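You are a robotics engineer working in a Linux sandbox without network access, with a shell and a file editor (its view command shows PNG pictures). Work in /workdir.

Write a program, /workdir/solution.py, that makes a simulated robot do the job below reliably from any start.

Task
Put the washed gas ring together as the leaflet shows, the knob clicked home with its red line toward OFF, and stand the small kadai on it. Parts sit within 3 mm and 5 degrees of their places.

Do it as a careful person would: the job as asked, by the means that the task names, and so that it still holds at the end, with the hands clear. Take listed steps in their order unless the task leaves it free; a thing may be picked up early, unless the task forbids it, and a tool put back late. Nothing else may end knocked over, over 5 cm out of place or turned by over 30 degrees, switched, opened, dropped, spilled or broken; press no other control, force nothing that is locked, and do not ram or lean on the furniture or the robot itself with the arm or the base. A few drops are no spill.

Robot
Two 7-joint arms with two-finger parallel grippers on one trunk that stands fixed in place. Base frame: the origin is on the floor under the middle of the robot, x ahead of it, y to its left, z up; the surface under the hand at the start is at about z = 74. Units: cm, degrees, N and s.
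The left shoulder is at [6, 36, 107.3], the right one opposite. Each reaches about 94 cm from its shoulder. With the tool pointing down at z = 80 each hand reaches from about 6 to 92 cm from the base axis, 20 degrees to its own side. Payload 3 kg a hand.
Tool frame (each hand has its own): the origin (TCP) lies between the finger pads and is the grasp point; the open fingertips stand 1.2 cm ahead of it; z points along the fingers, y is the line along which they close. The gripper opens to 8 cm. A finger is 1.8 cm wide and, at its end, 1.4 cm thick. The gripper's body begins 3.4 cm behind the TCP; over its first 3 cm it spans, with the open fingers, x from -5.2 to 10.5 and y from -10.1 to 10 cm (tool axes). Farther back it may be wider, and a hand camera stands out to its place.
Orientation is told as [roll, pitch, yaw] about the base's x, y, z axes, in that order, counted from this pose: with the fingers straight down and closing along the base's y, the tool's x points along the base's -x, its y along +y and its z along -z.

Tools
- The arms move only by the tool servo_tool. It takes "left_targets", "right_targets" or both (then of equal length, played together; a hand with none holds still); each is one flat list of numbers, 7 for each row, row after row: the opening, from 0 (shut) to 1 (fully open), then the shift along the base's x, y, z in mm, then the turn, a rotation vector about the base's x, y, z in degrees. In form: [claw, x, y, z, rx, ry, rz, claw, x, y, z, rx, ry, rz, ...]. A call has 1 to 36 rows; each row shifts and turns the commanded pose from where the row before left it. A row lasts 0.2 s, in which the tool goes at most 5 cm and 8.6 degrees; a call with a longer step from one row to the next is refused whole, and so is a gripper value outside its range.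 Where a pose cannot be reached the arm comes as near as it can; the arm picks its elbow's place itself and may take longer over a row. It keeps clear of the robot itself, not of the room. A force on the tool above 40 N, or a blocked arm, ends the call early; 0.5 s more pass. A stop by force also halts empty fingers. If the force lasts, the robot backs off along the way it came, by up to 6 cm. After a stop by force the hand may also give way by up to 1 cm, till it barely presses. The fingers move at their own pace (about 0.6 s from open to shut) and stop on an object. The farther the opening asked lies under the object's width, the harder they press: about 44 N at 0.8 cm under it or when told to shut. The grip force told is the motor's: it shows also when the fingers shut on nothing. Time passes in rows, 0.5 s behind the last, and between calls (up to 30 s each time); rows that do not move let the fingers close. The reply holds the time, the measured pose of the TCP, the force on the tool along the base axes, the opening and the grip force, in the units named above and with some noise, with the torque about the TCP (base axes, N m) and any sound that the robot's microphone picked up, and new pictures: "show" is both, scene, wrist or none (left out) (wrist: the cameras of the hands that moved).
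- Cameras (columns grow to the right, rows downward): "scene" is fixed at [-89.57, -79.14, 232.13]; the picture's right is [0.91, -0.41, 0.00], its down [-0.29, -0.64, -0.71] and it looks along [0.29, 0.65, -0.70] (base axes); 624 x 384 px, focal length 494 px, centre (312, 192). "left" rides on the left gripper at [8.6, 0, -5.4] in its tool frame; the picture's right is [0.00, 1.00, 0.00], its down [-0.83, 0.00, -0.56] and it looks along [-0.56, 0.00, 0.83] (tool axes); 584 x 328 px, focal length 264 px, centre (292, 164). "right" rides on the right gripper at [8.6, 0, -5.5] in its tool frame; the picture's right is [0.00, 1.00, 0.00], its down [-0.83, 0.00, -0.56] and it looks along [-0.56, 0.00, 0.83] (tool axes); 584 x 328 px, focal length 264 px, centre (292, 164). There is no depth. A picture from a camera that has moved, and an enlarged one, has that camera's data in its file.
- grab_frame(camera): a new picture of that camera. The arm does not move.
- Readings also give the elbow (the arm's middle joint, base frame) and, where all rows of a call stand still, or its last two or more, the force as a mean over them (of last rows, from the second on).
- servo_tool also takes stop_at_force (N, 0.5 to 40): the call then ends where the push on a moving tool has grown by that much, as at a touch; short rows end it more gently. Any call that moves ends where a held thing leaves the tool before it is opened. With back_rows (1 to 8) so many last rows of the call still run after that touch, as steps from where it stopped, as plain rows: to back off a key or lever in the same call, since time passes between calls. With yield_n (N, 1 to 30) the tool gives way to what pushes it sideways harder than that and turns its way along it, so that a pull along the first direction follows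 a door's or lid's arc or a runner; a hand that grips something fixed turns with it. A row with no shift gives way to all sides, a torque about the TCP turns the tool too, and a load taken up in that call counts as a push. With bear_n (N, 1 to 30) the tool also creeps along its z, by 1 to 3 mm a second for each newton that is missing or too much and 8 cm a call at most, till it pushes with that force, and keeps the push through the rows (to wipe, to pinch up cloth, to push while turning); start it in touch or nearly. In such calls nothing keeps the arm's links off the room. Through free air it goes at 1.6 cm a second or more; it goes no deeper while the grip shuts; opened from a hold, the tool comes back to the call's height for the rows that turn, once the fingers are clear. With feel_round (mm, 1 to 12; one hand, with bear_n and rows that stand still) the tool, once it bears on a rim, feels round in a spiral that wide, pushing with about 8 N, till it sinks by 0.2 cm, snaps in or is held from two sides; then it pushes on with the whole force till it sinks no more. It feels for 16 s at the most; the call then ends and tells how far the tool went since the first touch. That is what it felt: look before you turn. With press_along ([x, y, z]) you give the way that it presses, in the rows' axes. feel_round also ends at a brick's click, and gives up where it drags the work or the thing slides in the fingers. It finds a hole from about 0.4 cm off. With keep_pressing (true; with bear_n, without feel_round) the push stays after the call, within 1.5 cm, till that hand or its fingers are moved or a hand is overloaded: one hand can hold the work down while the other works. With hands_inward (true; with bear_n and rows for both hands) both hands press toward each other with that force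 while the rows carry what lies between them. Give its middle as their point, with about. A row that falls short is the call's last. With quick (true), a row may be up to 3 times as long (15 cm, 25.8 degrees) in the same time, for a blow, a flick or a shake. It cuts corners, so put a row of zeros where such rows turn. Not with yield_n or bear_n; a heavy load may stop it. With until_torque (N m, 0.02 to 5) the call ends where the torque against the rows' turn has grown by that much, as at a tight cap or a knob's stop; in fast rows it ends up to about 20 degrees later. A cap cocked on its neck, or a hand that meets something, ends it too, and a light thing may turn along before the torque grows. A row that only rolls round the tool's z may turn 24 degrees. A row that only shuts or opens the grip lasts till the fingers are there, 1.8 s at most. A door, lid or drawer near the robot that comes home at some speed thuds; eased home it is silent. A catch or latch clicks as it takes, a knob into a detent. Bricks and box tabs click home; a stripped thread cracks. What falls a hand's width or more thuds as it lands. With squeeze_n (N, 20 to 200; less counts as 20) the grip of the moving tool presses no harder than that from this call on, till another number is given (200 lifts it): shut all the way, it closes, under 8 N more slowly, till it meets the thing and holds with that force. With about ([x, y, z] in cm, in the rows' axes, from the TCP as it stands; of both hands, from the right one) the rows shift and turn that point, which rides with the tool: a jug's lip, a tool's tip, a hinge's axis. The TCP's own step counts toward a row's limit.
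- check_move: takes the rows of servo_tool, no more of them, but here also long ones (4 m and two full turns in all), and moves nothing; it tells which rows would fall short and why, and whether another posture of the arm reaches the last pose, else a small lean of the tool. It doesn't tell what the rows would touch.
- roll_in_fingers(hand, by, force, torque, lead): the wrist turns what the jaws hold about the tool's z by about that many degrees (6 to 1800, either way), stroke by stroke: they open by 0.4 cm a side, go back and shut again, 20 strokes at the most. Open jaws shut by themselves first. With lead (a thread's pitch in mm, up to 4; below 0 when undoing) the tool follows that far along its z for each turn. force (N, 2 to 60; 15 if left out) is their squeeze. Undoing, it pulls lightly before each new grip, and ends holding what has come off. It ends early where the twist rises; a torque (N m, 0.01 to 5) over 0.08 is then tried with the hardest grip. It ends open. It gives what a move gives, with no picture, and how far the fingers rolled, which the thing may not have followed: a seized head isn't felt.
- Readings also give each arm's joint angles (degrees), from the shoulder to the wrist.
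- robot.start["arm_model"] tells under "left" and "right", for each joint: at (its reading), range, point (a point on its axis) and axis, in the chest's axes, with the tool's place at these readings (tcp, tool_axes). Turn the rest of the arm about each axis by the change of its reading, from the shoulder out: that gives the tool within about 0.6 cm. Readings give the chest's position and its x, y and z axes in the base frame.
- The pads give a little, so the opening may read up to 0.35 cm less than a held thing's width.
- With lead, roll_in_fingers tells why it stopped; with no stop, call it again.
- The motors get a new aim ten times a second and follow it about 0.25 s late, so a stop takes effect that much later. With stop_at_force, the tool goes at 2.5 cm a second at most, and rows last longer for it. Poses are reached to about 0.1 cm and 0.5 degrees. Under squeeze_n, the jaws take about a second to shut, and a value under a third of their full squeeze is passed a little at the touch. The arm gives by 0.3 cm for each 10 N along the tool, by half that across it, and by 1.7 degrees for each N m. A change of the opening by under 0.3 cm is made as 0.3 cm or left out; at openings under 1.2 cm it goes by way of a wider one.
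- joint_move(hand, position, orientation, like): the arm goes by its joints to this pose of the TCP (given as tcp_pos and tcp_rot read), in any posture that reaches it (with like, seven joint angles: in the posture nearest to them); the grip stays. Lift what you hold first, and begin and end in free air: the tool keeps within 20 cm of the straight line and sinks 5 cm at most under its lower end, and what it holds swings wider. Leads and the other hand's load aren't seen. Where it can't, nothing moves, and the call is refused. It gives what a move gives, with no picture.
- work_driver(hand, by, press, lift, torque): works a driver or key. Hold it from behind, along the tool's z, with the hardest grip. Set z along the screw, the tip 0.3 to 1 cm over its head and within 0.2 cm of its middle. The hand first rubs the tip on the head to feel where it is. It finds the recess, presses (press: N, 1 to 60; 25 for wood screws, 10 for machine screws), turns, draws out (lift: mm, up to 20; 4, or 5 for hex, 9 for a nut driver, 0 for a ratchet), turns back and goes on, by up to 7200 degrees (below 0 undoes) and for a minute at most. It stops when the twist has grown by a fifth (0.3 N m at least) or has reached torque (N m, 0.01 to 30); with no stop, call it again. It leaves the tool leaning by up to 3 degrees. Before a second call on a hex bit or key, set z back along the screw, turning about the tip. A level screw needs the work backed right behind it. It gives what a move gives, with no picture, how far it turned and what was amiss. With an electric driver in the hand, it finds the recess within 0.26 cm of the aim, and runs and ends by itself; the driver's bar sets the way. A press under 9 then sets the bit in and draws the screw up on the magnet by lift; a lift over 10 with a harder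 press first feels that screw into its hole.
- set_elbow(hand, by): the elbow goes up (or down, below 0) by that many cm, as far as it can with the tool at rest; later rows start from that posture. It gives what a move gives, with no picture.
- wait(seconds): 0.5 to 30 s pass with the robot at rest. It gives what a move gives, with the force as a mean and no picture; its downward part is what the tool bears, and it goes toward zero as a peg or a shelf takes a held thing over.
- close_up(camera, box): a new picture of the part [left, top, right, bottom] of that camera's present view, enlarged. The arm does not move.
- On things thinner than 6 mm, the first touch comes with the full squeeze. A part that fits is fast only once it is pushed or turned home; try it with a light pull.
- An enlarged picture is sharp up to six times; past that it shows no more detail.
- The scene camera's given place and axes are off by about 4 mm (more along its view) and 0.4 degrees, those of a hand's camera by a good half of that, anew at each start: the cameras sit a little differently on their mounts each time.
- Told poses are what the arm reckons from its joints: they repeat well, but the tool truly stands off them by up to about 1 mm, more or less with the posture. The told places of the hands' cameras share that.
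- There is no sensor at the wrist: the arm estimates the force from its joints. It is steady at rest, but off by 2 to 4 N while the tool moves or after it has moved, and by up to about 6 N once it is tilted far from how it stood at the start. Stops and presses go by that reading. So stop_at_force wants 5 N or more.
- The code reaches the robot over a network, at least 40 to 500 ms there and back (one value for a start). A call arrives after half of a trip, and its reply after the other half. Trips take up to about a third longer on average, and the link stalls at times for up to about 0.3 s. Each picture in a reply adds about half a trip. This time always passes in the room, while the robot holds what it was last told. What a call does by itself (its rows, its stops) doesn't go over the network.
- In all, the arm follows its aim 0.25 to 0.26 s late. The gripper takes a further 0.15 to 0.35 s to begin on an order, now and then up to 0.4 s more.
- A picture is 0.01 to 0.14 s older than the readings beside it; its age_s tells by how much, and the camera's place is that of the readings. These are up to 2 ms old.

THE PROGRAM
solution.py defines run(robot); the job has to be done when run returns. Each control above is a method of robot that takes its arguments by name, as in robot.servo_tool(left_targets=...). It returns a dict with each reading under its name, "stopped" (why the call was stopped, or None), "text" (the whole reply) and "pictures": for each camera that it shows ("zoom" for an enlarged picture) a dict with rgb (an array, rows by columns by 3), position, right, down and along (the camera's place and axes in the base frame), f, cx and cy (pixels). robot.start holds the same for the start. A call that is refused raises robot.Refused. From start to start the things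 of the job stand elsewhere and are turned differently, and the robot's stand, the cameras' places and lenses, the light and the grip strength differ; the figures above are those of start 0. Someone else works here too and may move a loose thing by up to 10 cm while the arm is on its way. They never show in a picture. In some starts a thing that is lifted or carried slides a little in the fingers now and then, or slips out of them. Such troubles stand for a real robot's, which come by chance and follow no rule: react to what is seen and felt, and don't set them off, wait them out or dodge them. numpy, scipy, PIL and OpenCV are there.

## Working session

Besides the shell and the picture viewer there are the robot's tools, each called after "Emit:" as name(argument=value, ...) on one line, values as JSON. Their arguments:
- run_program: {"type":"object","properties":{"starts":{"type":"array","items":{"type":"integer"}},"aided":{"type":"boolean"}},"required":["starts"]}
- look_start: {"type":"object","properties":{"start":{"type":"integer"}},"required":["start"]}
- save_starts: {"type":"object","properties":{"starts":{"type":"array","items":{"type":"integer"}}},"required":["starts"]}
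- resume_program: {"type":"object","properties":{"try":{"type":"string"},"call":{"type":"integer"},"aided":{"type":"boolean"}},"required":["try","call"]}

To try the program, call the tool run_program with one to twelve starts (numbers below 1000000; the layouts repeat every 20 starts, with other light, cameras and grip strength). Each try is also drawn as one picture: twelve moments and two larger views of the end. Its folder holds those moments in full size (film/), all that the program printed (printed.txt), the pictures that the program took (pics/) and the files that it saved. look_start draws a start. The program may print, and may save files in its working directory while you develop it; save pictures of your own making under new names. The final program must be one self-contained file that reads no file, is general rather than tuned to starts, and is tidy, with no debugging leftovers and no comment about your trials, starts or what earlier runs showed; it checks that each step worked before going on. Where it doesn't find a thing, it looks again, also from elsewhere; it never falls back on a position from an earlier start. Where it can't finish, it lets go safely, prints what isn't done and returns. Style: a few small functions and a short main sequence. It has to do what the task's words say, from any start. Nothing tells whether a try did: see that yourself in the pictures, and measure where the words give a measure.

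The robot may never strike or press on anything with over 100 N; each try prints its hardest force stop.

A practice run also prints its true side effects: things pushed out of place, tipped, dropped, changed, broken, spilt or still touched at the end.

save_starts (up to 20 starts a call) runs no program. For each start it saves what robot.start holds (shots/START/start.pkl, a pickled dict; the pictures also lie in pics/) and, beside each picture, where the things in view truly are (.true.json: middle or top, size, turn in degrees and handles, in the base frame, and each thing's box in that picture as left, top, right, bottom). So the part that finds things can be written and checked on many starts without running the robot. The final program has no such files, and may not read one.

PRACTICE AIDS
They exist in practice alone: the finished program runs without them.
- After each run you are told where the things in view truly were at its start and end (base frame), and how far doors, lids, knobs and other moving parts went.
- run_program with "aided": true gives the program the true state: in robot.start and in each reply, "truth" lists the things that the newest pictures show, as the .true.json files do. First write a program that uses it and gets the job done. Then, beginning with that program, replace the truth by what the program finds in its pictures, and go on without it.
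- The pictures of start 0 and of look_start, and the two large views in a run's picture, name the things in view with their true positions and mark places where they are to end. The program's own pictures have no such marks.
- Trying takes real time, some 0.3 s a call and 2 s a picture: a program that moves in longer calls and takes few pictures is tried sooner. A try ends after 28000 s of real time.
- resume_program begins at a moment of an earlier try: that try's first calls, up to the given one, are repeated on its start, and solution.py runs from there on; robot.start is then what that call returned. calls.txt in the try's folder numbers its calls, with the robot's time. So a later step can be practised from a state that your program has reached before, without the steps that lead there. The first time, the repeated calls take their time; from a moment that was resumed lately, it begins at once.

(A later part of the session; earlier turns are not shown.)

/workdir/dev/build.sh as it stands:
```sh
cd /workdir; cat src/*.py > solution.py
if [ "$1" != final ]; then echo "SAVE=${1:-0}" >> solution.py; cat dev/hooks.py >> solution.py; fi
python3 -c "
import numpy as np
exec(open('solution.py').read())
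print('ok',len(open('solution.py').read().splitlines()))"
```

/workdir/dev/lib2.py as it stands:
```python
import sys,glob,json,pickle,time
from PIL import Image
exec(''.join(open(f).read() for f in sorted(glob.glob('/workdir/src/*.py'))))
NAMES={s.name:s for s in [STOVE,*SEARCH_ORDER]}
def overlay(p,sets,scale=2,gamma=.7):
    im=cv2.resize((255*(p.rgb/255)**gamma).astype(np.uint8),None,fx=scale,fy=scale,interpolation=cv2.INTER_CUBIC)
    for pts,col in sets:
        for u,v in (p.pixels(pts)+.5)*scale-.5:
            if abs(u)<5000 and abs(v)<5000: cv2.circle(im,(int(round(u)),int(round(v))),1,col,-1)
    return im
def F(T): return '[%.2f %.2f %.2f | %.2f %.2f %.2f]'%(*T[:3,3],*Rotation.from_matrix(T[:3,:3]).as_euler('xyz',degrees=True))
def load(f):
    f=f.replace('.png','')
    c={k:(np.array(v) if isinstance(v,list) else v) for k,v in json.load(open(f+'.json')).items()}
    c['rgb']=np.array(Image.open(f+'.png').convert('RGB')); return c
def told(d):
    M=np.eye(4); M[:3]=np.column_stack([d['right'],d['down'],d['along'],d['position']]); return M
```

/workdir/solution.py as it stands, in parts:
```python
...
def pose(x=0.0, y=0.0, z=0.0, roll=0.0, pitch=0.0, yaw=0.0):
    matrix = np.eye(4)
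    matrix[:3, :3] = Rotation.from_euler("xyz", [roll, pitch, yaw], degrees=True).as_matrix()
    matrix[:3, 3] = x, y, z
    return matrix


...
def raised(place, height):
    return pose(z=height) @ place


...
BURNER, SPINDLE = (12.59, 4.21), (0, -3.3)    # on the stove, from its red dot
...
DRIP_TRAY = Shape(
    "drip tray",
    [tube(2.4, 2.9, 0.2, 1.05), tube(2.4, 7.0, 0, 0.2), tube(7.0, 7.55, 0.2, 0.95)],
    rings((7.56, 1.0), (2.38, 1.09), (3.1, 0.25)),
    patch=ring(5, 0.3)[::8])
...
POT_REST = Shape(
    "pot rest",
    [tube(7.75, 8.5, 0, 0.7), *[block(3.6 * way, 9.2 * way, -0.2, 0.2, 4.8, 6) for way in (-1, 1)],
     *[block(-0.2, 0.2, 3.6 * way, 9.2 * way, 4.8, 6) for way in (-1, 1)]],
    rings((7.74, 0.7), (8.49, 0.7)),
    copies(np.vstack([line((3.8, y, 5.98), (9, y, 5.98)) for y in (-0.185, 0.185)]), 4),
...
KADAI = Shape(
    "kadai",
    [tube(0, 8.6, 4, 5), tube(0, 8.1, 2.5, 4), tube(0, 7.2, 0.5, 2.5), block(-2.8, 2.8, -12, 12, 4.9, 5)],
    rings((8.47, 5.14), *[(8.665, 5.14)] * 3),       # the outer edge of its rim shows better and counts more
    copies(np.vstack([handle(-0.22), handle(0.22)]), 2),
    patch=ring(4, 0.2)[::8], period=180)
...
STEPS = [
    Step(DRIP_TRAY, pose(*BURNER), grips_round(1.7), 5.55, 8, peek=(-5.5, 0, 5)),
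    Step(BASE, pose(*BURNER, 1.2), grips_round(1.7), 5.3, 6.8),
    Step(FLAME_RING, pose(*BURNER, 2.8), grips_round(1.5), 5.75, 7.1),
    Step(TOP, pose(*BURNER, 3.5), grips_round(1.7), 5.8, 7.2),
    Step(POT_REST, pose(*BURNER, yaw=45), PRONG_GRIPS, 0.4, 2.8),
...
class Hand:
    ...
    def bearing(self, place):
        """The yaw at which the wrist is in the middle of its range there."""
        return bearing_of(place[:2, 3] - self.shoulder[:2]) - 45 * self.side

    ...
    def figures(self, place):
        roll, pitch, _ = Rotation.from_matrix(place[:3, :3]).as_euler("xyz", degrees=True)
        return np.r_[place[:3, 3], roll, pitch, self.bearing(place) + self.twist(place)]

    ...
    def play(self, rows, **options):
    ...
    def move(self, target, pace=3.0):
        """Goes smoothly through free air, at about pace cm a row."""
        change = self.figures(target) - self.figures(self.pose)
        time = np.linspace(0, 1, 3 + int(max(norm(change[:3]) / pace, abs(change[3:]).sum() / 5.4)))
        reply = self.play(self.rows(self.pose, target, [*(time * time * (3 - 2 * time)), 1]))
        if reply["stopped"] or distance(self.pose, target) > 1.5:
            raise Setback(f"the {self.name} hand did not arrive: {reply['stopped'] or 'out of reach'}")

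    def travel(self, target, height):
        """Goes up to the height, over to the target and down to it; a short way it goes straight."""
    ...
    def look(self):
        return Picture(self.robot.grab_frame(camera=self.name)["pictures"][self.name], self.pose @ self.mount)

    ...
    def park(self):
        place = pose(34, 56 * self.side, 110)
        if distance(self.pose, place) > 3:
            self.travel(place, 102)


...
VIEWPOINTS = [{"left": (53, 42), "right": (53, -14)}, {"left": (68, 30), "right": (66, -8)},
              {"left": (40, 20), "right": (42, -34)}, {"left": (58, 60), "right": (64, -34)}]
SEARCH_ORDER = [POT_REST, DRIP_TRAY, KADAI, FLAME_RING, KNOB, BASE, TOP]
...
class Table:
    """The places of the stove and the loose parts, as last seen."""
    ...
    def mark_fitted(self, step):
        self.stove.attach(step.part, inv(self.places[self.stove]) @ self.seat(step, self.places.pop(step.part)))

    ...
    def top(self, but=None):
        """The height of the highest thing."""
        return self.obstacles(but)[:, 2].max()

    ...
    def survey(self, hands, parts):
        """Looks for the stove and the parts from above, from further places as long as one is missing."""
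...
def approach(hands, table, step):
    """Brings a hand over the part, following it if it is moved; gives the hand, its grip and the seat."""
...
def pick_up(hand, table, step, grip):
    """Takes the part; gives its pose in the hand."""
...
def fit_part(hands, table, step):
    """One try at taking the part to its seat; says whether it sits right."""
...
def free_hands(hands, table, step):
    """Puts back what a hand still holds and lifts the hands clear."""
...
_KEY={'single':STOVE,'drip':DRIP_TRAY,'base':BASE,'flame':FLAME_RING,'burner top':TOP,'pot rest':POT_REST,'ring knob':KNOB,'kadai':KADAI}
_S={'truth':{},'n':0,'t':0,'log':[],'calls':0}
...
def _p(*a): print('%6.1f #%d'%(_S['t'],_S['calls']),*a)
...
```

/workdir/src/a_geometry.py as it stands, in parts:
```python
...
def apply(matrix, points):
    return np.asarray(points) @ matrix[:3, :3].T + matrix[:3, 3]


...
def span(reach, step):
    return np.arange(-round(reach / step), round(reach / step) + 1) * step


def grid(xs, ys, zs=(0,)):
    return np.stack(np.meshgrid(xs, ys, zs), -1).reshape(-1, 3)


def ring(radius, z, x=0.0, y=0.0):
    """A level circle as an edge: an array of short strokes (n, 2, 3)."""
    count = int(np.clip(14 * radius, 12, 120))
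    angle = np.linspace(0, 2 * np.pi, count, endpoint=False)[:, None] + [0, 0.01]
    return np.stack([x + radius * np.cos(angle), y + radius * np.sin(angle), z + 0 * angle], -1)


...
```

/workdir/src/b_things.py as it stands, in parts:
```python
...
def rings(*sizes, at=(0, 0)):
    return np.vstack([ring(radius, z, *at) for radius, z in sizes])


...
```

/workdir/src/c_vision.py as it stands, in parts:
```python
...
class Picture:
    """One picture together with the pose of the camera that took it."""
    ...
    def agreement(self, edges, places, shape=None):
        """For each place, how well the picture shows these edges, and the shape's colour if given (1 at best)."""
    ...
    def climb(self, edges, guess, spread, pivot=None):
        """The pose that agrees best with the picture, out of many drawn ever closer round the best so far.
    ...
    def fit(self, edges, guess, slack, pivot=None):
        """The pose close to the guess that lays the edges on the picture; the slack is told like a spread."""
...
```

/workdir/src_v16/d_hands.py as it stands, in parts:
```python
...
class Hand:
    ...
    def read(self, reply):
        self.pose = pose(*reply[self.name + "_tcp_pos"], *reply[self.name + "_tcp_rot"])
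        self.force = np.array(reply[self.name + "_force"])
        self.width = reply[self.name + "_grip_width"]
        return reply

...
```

Emit:
run_program(starts=[4], aided=true)

```text
start 4: the program ran to its end; ended at 340 s after 169 calls; force stops 0; side effects: none; picture: runs/018_start4/film.png
truly, at the start (base frame, cm): single gas ring middle [46.1, 12.5, 78.2], turned -82.0 degrees; grey burner base middle [42.1, -12.9, 75.5], turned 88.0 degrees; brass flame ring middle [34.4, -8.6, 75.0], turned -83.0 degrees; black burner top middle [41.5, -20.2, 75.1], turned -90.0 degrees; four prong pot rest middle [55.1, 39.3, 77.4], turned -92.0 degrees; small aluminium kadai middle [55.0, -17.0, 77.5], turned -90.0 degrees; black gas ring knob middle [33.1, -34.5, 75.2], turned 98.0 degrees; yellow napkin middle [66.1, -45.9, 74.6], its own corners [[58.7, -45.8, 74.1], [48.4, -55.4, 74.2], [67.1, -39.7, 74.2], [85.5, -39.3, 74.9]], 54% lying open; gas ring leaflet middle [78.3, 11.8, 87.3], turned -89.0 degrees; teal drying tray middle [47.0, -17.0, 74.6], turned -90.0 degrees
truly, at the end (base frame, cm): single gas ring middle [46.1, 12.5, 78.2], turned -82.0 degrees; grey burner base middle [42.1, -12.9, 75.5], turned 88.0 degrees; brass flame ring middle [34.4, -8.6, 75.0], turned -83.0 degrees; black burner top middle [41.5, -20.2, 75.1], turned -90.0 degrees; four prong pot rest middle [55.1, 39.3, 77.4], turned -92.0 degrees; small aluminium kadai middle [55.0, -17.0, 77.5], turned -90.0 degrees; black gas ring knob middle [33.2, -34.6, 75.2], turned 98.0 degrees; teal drying tray middle [47.0, -17.0, 74.6], turned -90.0 degrees; yellow napkin middle [66.1, -45.9, 74.6], its own corners [[58.7, -45.8, 74.1], [48.4,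 -55.4, 74.2], [67.1, -39.7, 74.2], [85.5, -39.3, 74.9]], 54% lying open; blue drying tray middle [47.6, 43.2, 74.6], turned -92.0 degrees
s 0.58 [33.14 -34.38 75.96 | 0.4 -0.3 -83.0]  err [ 0.04  0.02 -0.04] yaw -1.0 truetilt 0
reach True True
t: 308.9
left_tcp_pos: [51.28, 6.59, 100.76]
left_tcp_rot: [-120.0, 35.8, -44.8]
left_force: [0.1, -0.1, -0.9]
left_mean force: [0.12, -0.06, -0.8]
left_ft_torque: [-0.32, 0.1, -0.07]
left_grip_width: 7.98
left_grasp_force: 0.1
left_joint angles: [28.6, 37.5, -22.1, 115.1, 96.1, 129.7, -17.0]
left_elbow: [29.7, 26.62, 127.7]
right_tcp_pos: [48.01, -0.02, 104.0]
right_tcp_rot: [89.8, -45.1, 0.1]
right_force: [-1.4, 0.9, -1.8]
right_mean force: [-1.42, 0.91, -1.72]
right_ft_torque: [0.06, 0.29, -0.21]
right_grip_width: 2.74
right_grasp_force: 42.3
right_joint angles: [-78.4, -31.2, 97.4, 141.4, 124.6, 101.8, -91.7]
right_elbow: [10.5, -17.4, 133.8]
chest position: [-0.01, -0.01, 107.31]
chest axes: [[1.0, 0.0, 0.0], [0.0, 1.0, 0.0], [0.0, 0.0, 1.0]]
 335.0 #166    feel off [ 0.04 -0.16  0.04] F [-0.3  0.4  1.4]
 336.5 #167    open 4.8 w 4.83 F [-0.5  0.3  1.6]
 340.2 #169 END cpu 8
```

```bash
cd /workdir; grep -E "reach|check" runs/018_start4/printed.txt; cat > dev/u1.py <<'EOF'
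exec(open('dev/lib2.py').read())
ims=[]
for f in sorted(glob.glob('runs/018_start4/u*.pkl')):
    e=pickle.load(open(f,'rb')); z=Picture(e,e['camera']); sh=NAMES[e['name']]
    ims.append(overlay(z,[(apply(e['place'],sh.sharp[:,0]),(255,0,255))] if len(sys.argv)>1 else [],1.6,.55)[:,170:-170])
Image.fromarray(np.vstack([np.hstack(ims[i::3]) for i in range(3)])).save('pics/a.png')
EOF
python3 dev/u1.py
```

```text
  34.8 #22    check right hand would fall short: row 3, 4, 5, 6 (row 3: the arm would meet the other arm; short by 1.1 cm and 2.0 degrees; no clear posture reaches the la
reach True False
reach True True
reach True True
reach True True
```

View /workdir/pics/a.png

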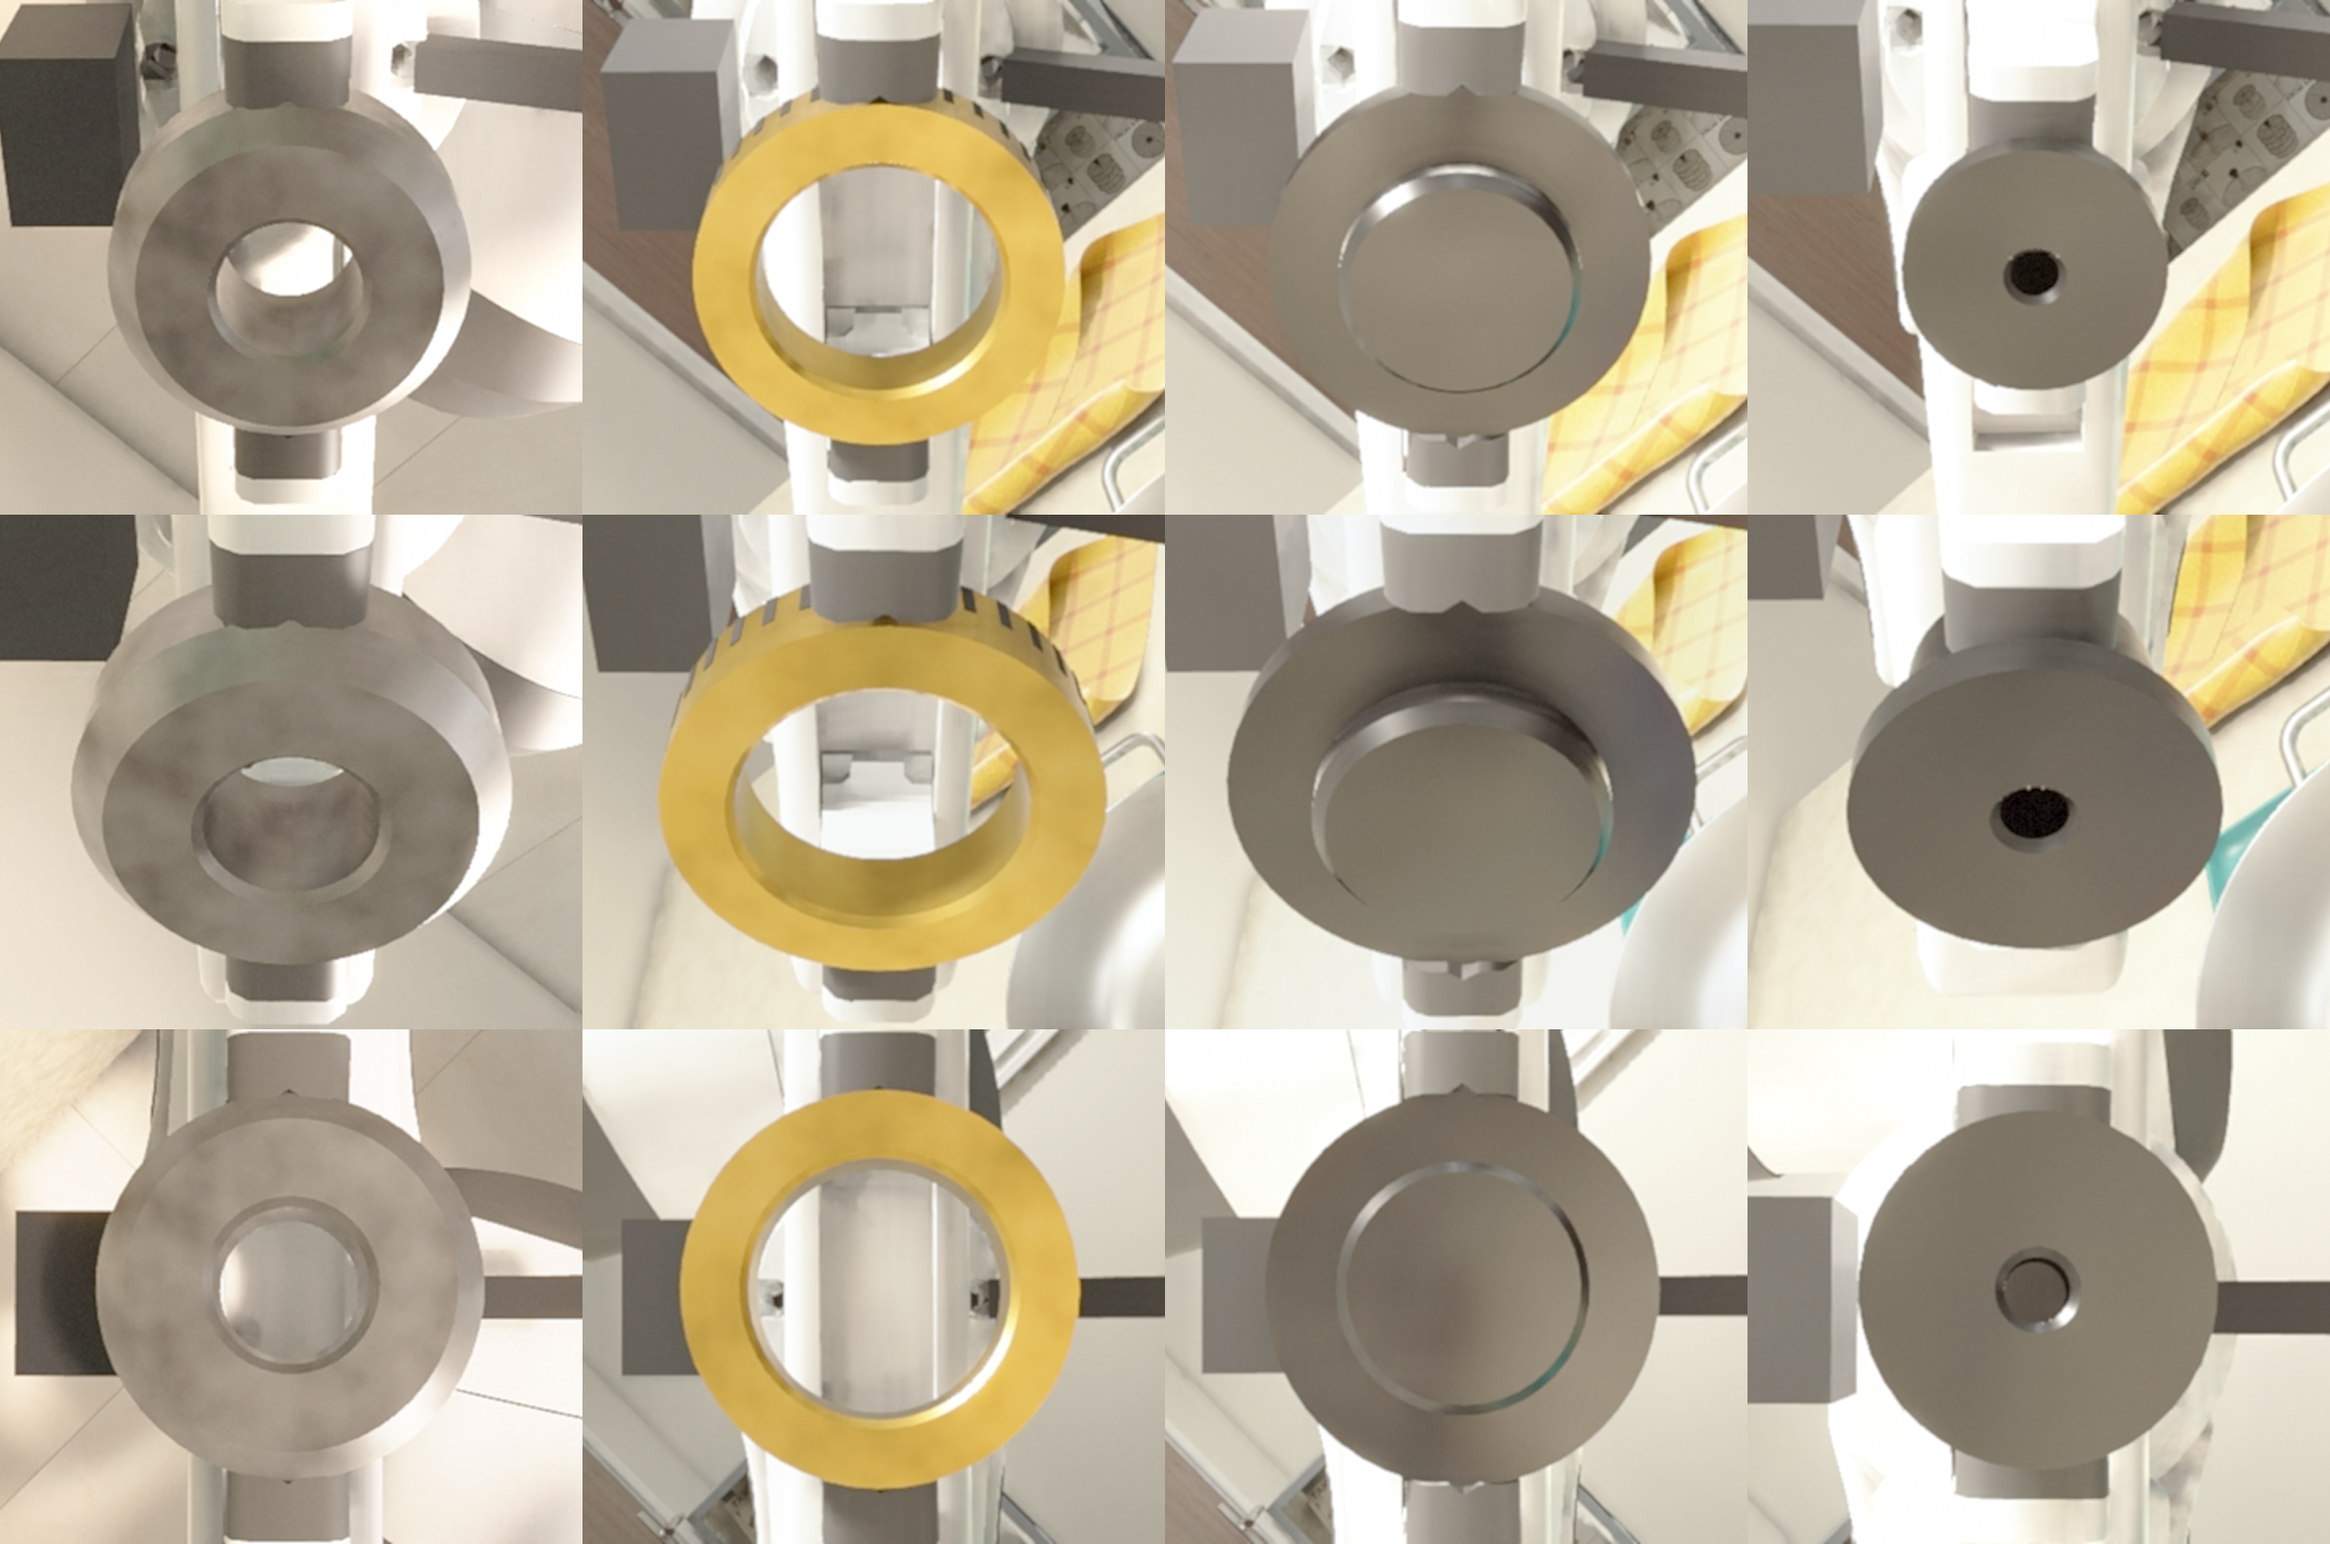

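```bash
cd /workdir; cat > dev/u2.py <<'EOF'
exec(open('dev/lib2.py').read())
from scipy.optimize import minimize
np.set_printoptions(suppress=True,precision=3)
fs=sorted(glob.glob('runs/018_start4/u*.pkl'))
INIT={'burner base':[(2.695,.5),(2.2,0),(1.2,0),(1.06,.15)],'flame ring':[(2.89,.02),(2.05,0),(1.91,.15)],'burner top':[(2.94,.6),(1.8,.15),(1.65,0)],'knob':[(1.89,0),(.5,0),(.35,.15)]}
ims=[]
for k in range(4):
    es=[pickle.load(open(f,'rb')) for f in fs[3*k:3*k+3]]; zs=[Picture(e,e['camera']) for e in es]; name=es[0]['name']; R=np.array(INIT[name],float)
    Ps=[e['place'] for e in es]
    for it in range(4):
        ed=rings(*R) if it else rings(R[0])
        Ps=[z.fit(ed,z.climb(ed,P,(.3,.3,.05,.3,.3,0)) if it==0 else P,(.3,.3,.05,.3,.3,.1)) for z,P in zip(zs,Ps)]
        for j in range(1,len(R)):
            g=grid(span(.12,.01)+R[j,0],[R[j,1]] if INIT[name][j][1]==0 else span(.1,.02)+R[j,1])[:,:2]
            sc=[sum(z.agreement(ring(r,h),P[None])[0] for z,P in zip(zs,Ps)) for r,h in g]
            R[j]=g[np.argmax(sc)]
    print(name,R.tolist(),[ (P[:3,3]-e['place'][:3,3]).round(2) for P,e in zip(Ps,es)])
    ims+= [overlay(z,[(apply(P,rings(*R)[:,0]),(255,0,255))],1.2,.55)[:,120:-120] for z,P in zip(zs,Ps)]
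Image.fromarray(np.vstack([np.hstack(ims[i::3]) for i in range(1,3)])).save('pics/a.png')
EOF
python3 dev/u2.py
```

```text
burner base [[2.695, 0.5], [2.24, 0.0], [1.19, 0.0], [1.07, 0.15]] [array([ 0.05,  0.2 , -0.01]), array([ 0.01,  0.21, -0.01]), array([-0.01,  0.19, -0.06])]
flame ring [[2.89, 0.02], [2.04, 0.0], [1.94, 0.16999999999999998]] [array([-0.03, -0.04, -0.07]), array([-0.01, -0.13, -0.1 ]), array([-0.03, -0.13, -0.04])]
burner top [[2.94, 0.6], [1.85, 0.19], [1.67, 0.0]] [array([-0.  , -0.14, -0.04]), array([-0.01, -0.18, -0.09]), array([-0.04, -0.19, -0.06])]
knob [[1.89, 0.0], [0.46, 0.0], [0.33999999999999997, 0.10999999999999999]] [array([ 0.09, -0.13,  0.04]), array([ 0.07, -0.16,  0.02]), array([ 0.02, -0.11,  0.04])]
```

View /workdir/pics/a.png

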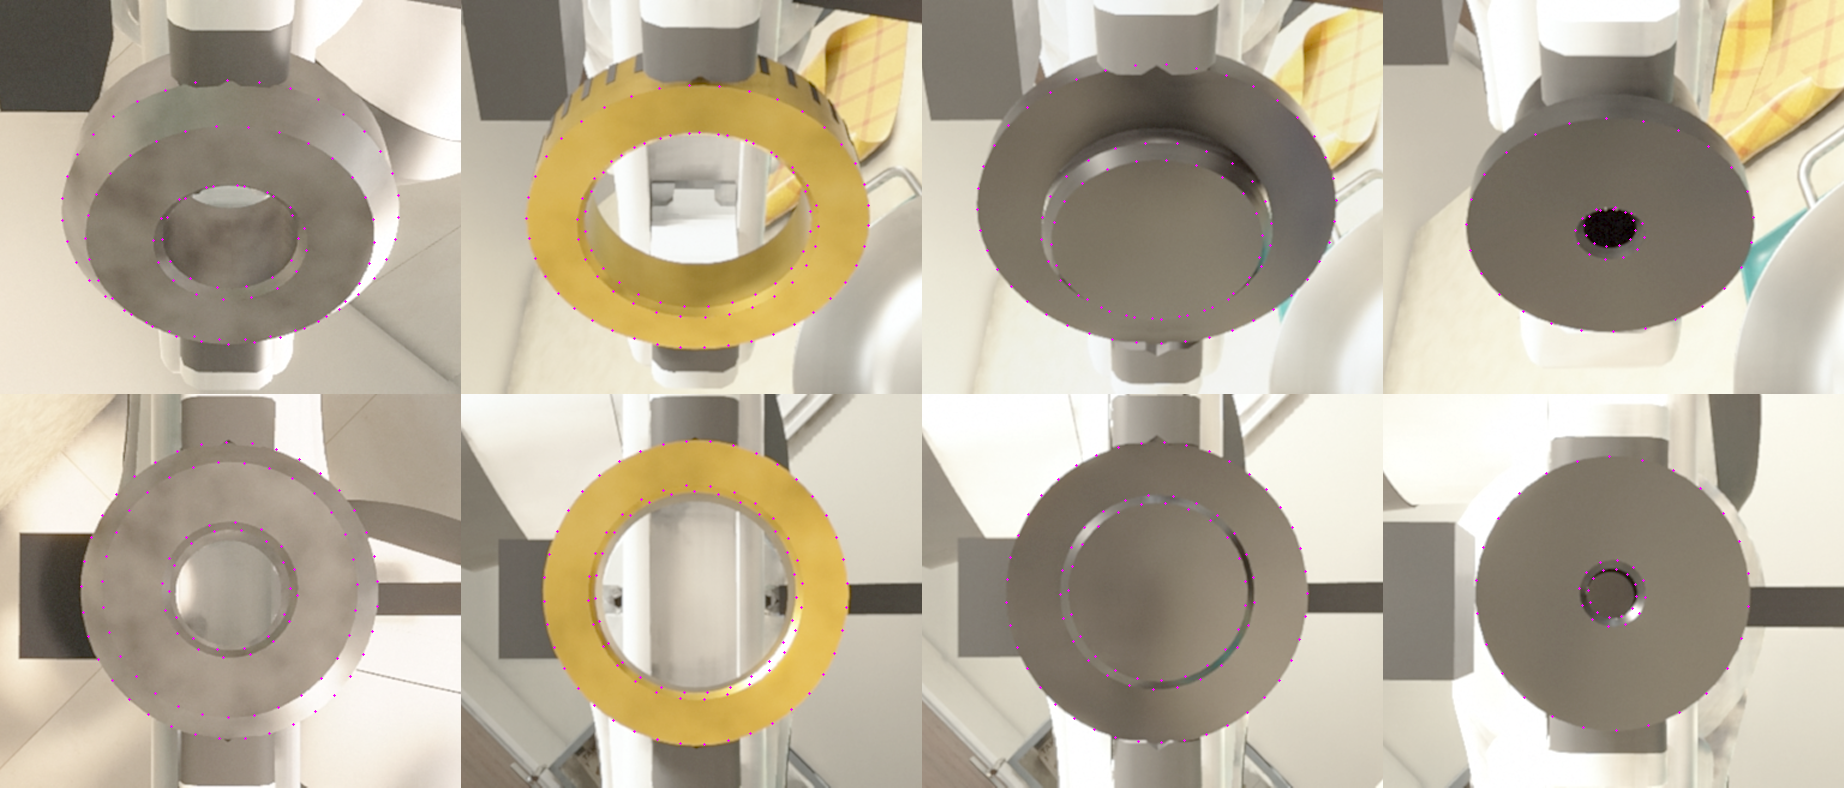

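```bash
cd /workdir; cat > dev/drops.py <<'EOF'
_RAW={}
_truth0=_truth
def _truth(r):
    _truth0(r)
    for t in r.get('truth') or []:
        for k,s in _KEY.items():
            if k in t['name']: _RAW[s.name]=dict(t,when=r.get('t'))
def _pack(p,h): return dict(rgb=p.rgb.astype(np.uint8),f=p.f,cx=p.centre[0]+.5,cy=p.centre[1]+.5,camera=p.camera,hand=h.pose,width=h.width,name=h.name)
def _run(robot):
    hands, table = [Hand(robot, "left"), Hand(robot, "right")], Table()
    rng=np.random.default_rng(int(robot.start['pictures']['scene']['rgb'].sum())%100000)
    table.survey(hands, SEARCH_ORDER); good=True; out=[]; fitted=[]
    for step in STEPS:
      try:
        if step.part in (DRIP_TRAY,) and rng.random()<.6 or step.part in (POT_REST,KADAI) and not good:
            if good and fit_part(hands,table,step): table.mark_fitted(step); fitted.append(step.part.name)
            continue
        hand,grip,seat=approach(hands,table,step); held=pick_up(hand,table,step,grip)
        height=table.top(step.part)+2+hand.pose[2,3]-(hand.pose@held)[2,3]; target=seat@inv(held)@pose(*step.peek)
        hand.move(raised(hand.pose,height-hand.pose[2,3]))
        if target[2,3]<height: target=raised(target,height-target[2,3])
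        change=hand.figures(target)-hand.figures(hand.pose)
        time=np.linspace(0,1,3+int(max(norm(change[:3])/3,abs(change[3:]).sum()/5.4)))
        rows=hand.rows(hand.pose,target,[*(time*time*(3-2*time)),1,1,1]); cut=int(rng.uniform(.15,.9)*len(rows))
        for r in rows[cut:]: r[0]=step.opening/8
        hand.taken_from=None
        at=hand.pose[:3,3]+np.sum(rows[:cut+1],0)[1:4]/10
        hand.play(rows[:cut+4]); hand.opening=step.opening; hand.move(raised(hand.pose,8)); hand.park()
        views=[]
        for vp in VIEWPOINTS[:2]:
            for h in hands: h.opening=8; h.travel(pose(*vp[h.name],113.5,pitch=25),110)
            views+=[_pack(h.look(),h) for h in hands]
        t=_RAW[step.part.name]; c=t['centre']; fresh=_S['t']-t['when']<15
        near=[]
        if fresh and c[2]>70:
            h=hands[int(c[1]<12)]; hands[int(c[1]>=12)].park()
            for yaw in (-25,45):
                P=pose(c[0],c[1],max(c[2]+10,92)); P=P@pose(yaw=h.bearing(P)+yaw*h.side)@pose(3 if step.part is not KADAI else 0,0,0 if step.part is not KADAI else 8)
                h.travel(P,100); near.append(_pack(h.look(),h))
        t=_RAW[step.part.name]
        rel=apply(inv(table.places[table.stove]@pose(*BURNER)),[at,t['centre']]).round(1)
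        _p('DROP',step.part.name,'stack',len(fitted),'at',rel[0],'->',rel[1],'tilt',t['tilt'],'fresh',fresh)
        out.append(dict(name=step.part.name,truth=t,views=views,near=near,fitted=list(fitted),places={s.name:p for s,p in table.places.items()},trays=table.trays,all=dict(_RAW)))
        pickle.dump(out,open('drops.pkl','wb'))
        table.places.pop(step.part)
        if good and fresh and t['tilt']<14:
            table.places[step.part]=_S['truth'][step.part.name][0]
            good=False
            for _ in range(2):
                if fit_part(hands,table,step): table.mark_fitted(step); fitted.append(step.part.name); good=True; break
        else: good=False
      except Setback:
        good=False; free_hands(hands,table,step)
    for l in []: pass
EOF
sh dev/build.sh 0; cat dev/drops.py >> solution.py; python3 - <<'EOF'
import json,glob
f=sorted(glob.glob('/workdir/shots/0/pics/*left*.true.json'))[0]; d=json.load(open(f)); print(json.dumps(d)[:900])
EOF
```

```text
ok 959
{"time_s": 0.0, "things": [{"name": "single gas ring", "centre": [50.4, 29.3, 78.2], "size": [23.6, 26.6, 8.4], "yaw": -90.0, "tilt": 0, "foot_top_z": [74.0, 82.4], "box": [162, 18, 355, 191]}, {"name": "round drip tray", "centre": [37.3, 66.0, 75.0], "size": [15.2, 15.2, 1.2], "yaw": -90.0, "tilt": 0, "foot_top_z": [74.4, 75.5], "box": [471, 0, 584, 78]}, {"name": "grey burner base", "centre": [41.3, 7.5, 75.5], "size": [5.4, 5.4, 2.2], "yaw": -90.0, "tilt": 0, "foot_top_z": [74.4, 76.6], "box": [88, 29, 133, 71]}, {"name": "brass flame ring", "centre": [34.3, 1.5, 75.0], "size": [5.8, 5.8, 1.3], "yaw": -90.0, "tilt": 0, "foot_top_z": [74.4, 75.7], "box": [23, 0, 73, 19]}, {"name": "black burner top", "centre": [41.4, -4.5, 75.1], "size": [5.9, 5.9, 1.4], "yaw": -90.0, "tilt": 0, "foot_top_z":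 [74.4, 75.8], "box": [1, 27, 52, 72]}, {"name": "four prong pot rest", "centre": [54.1, 57.2, 
```

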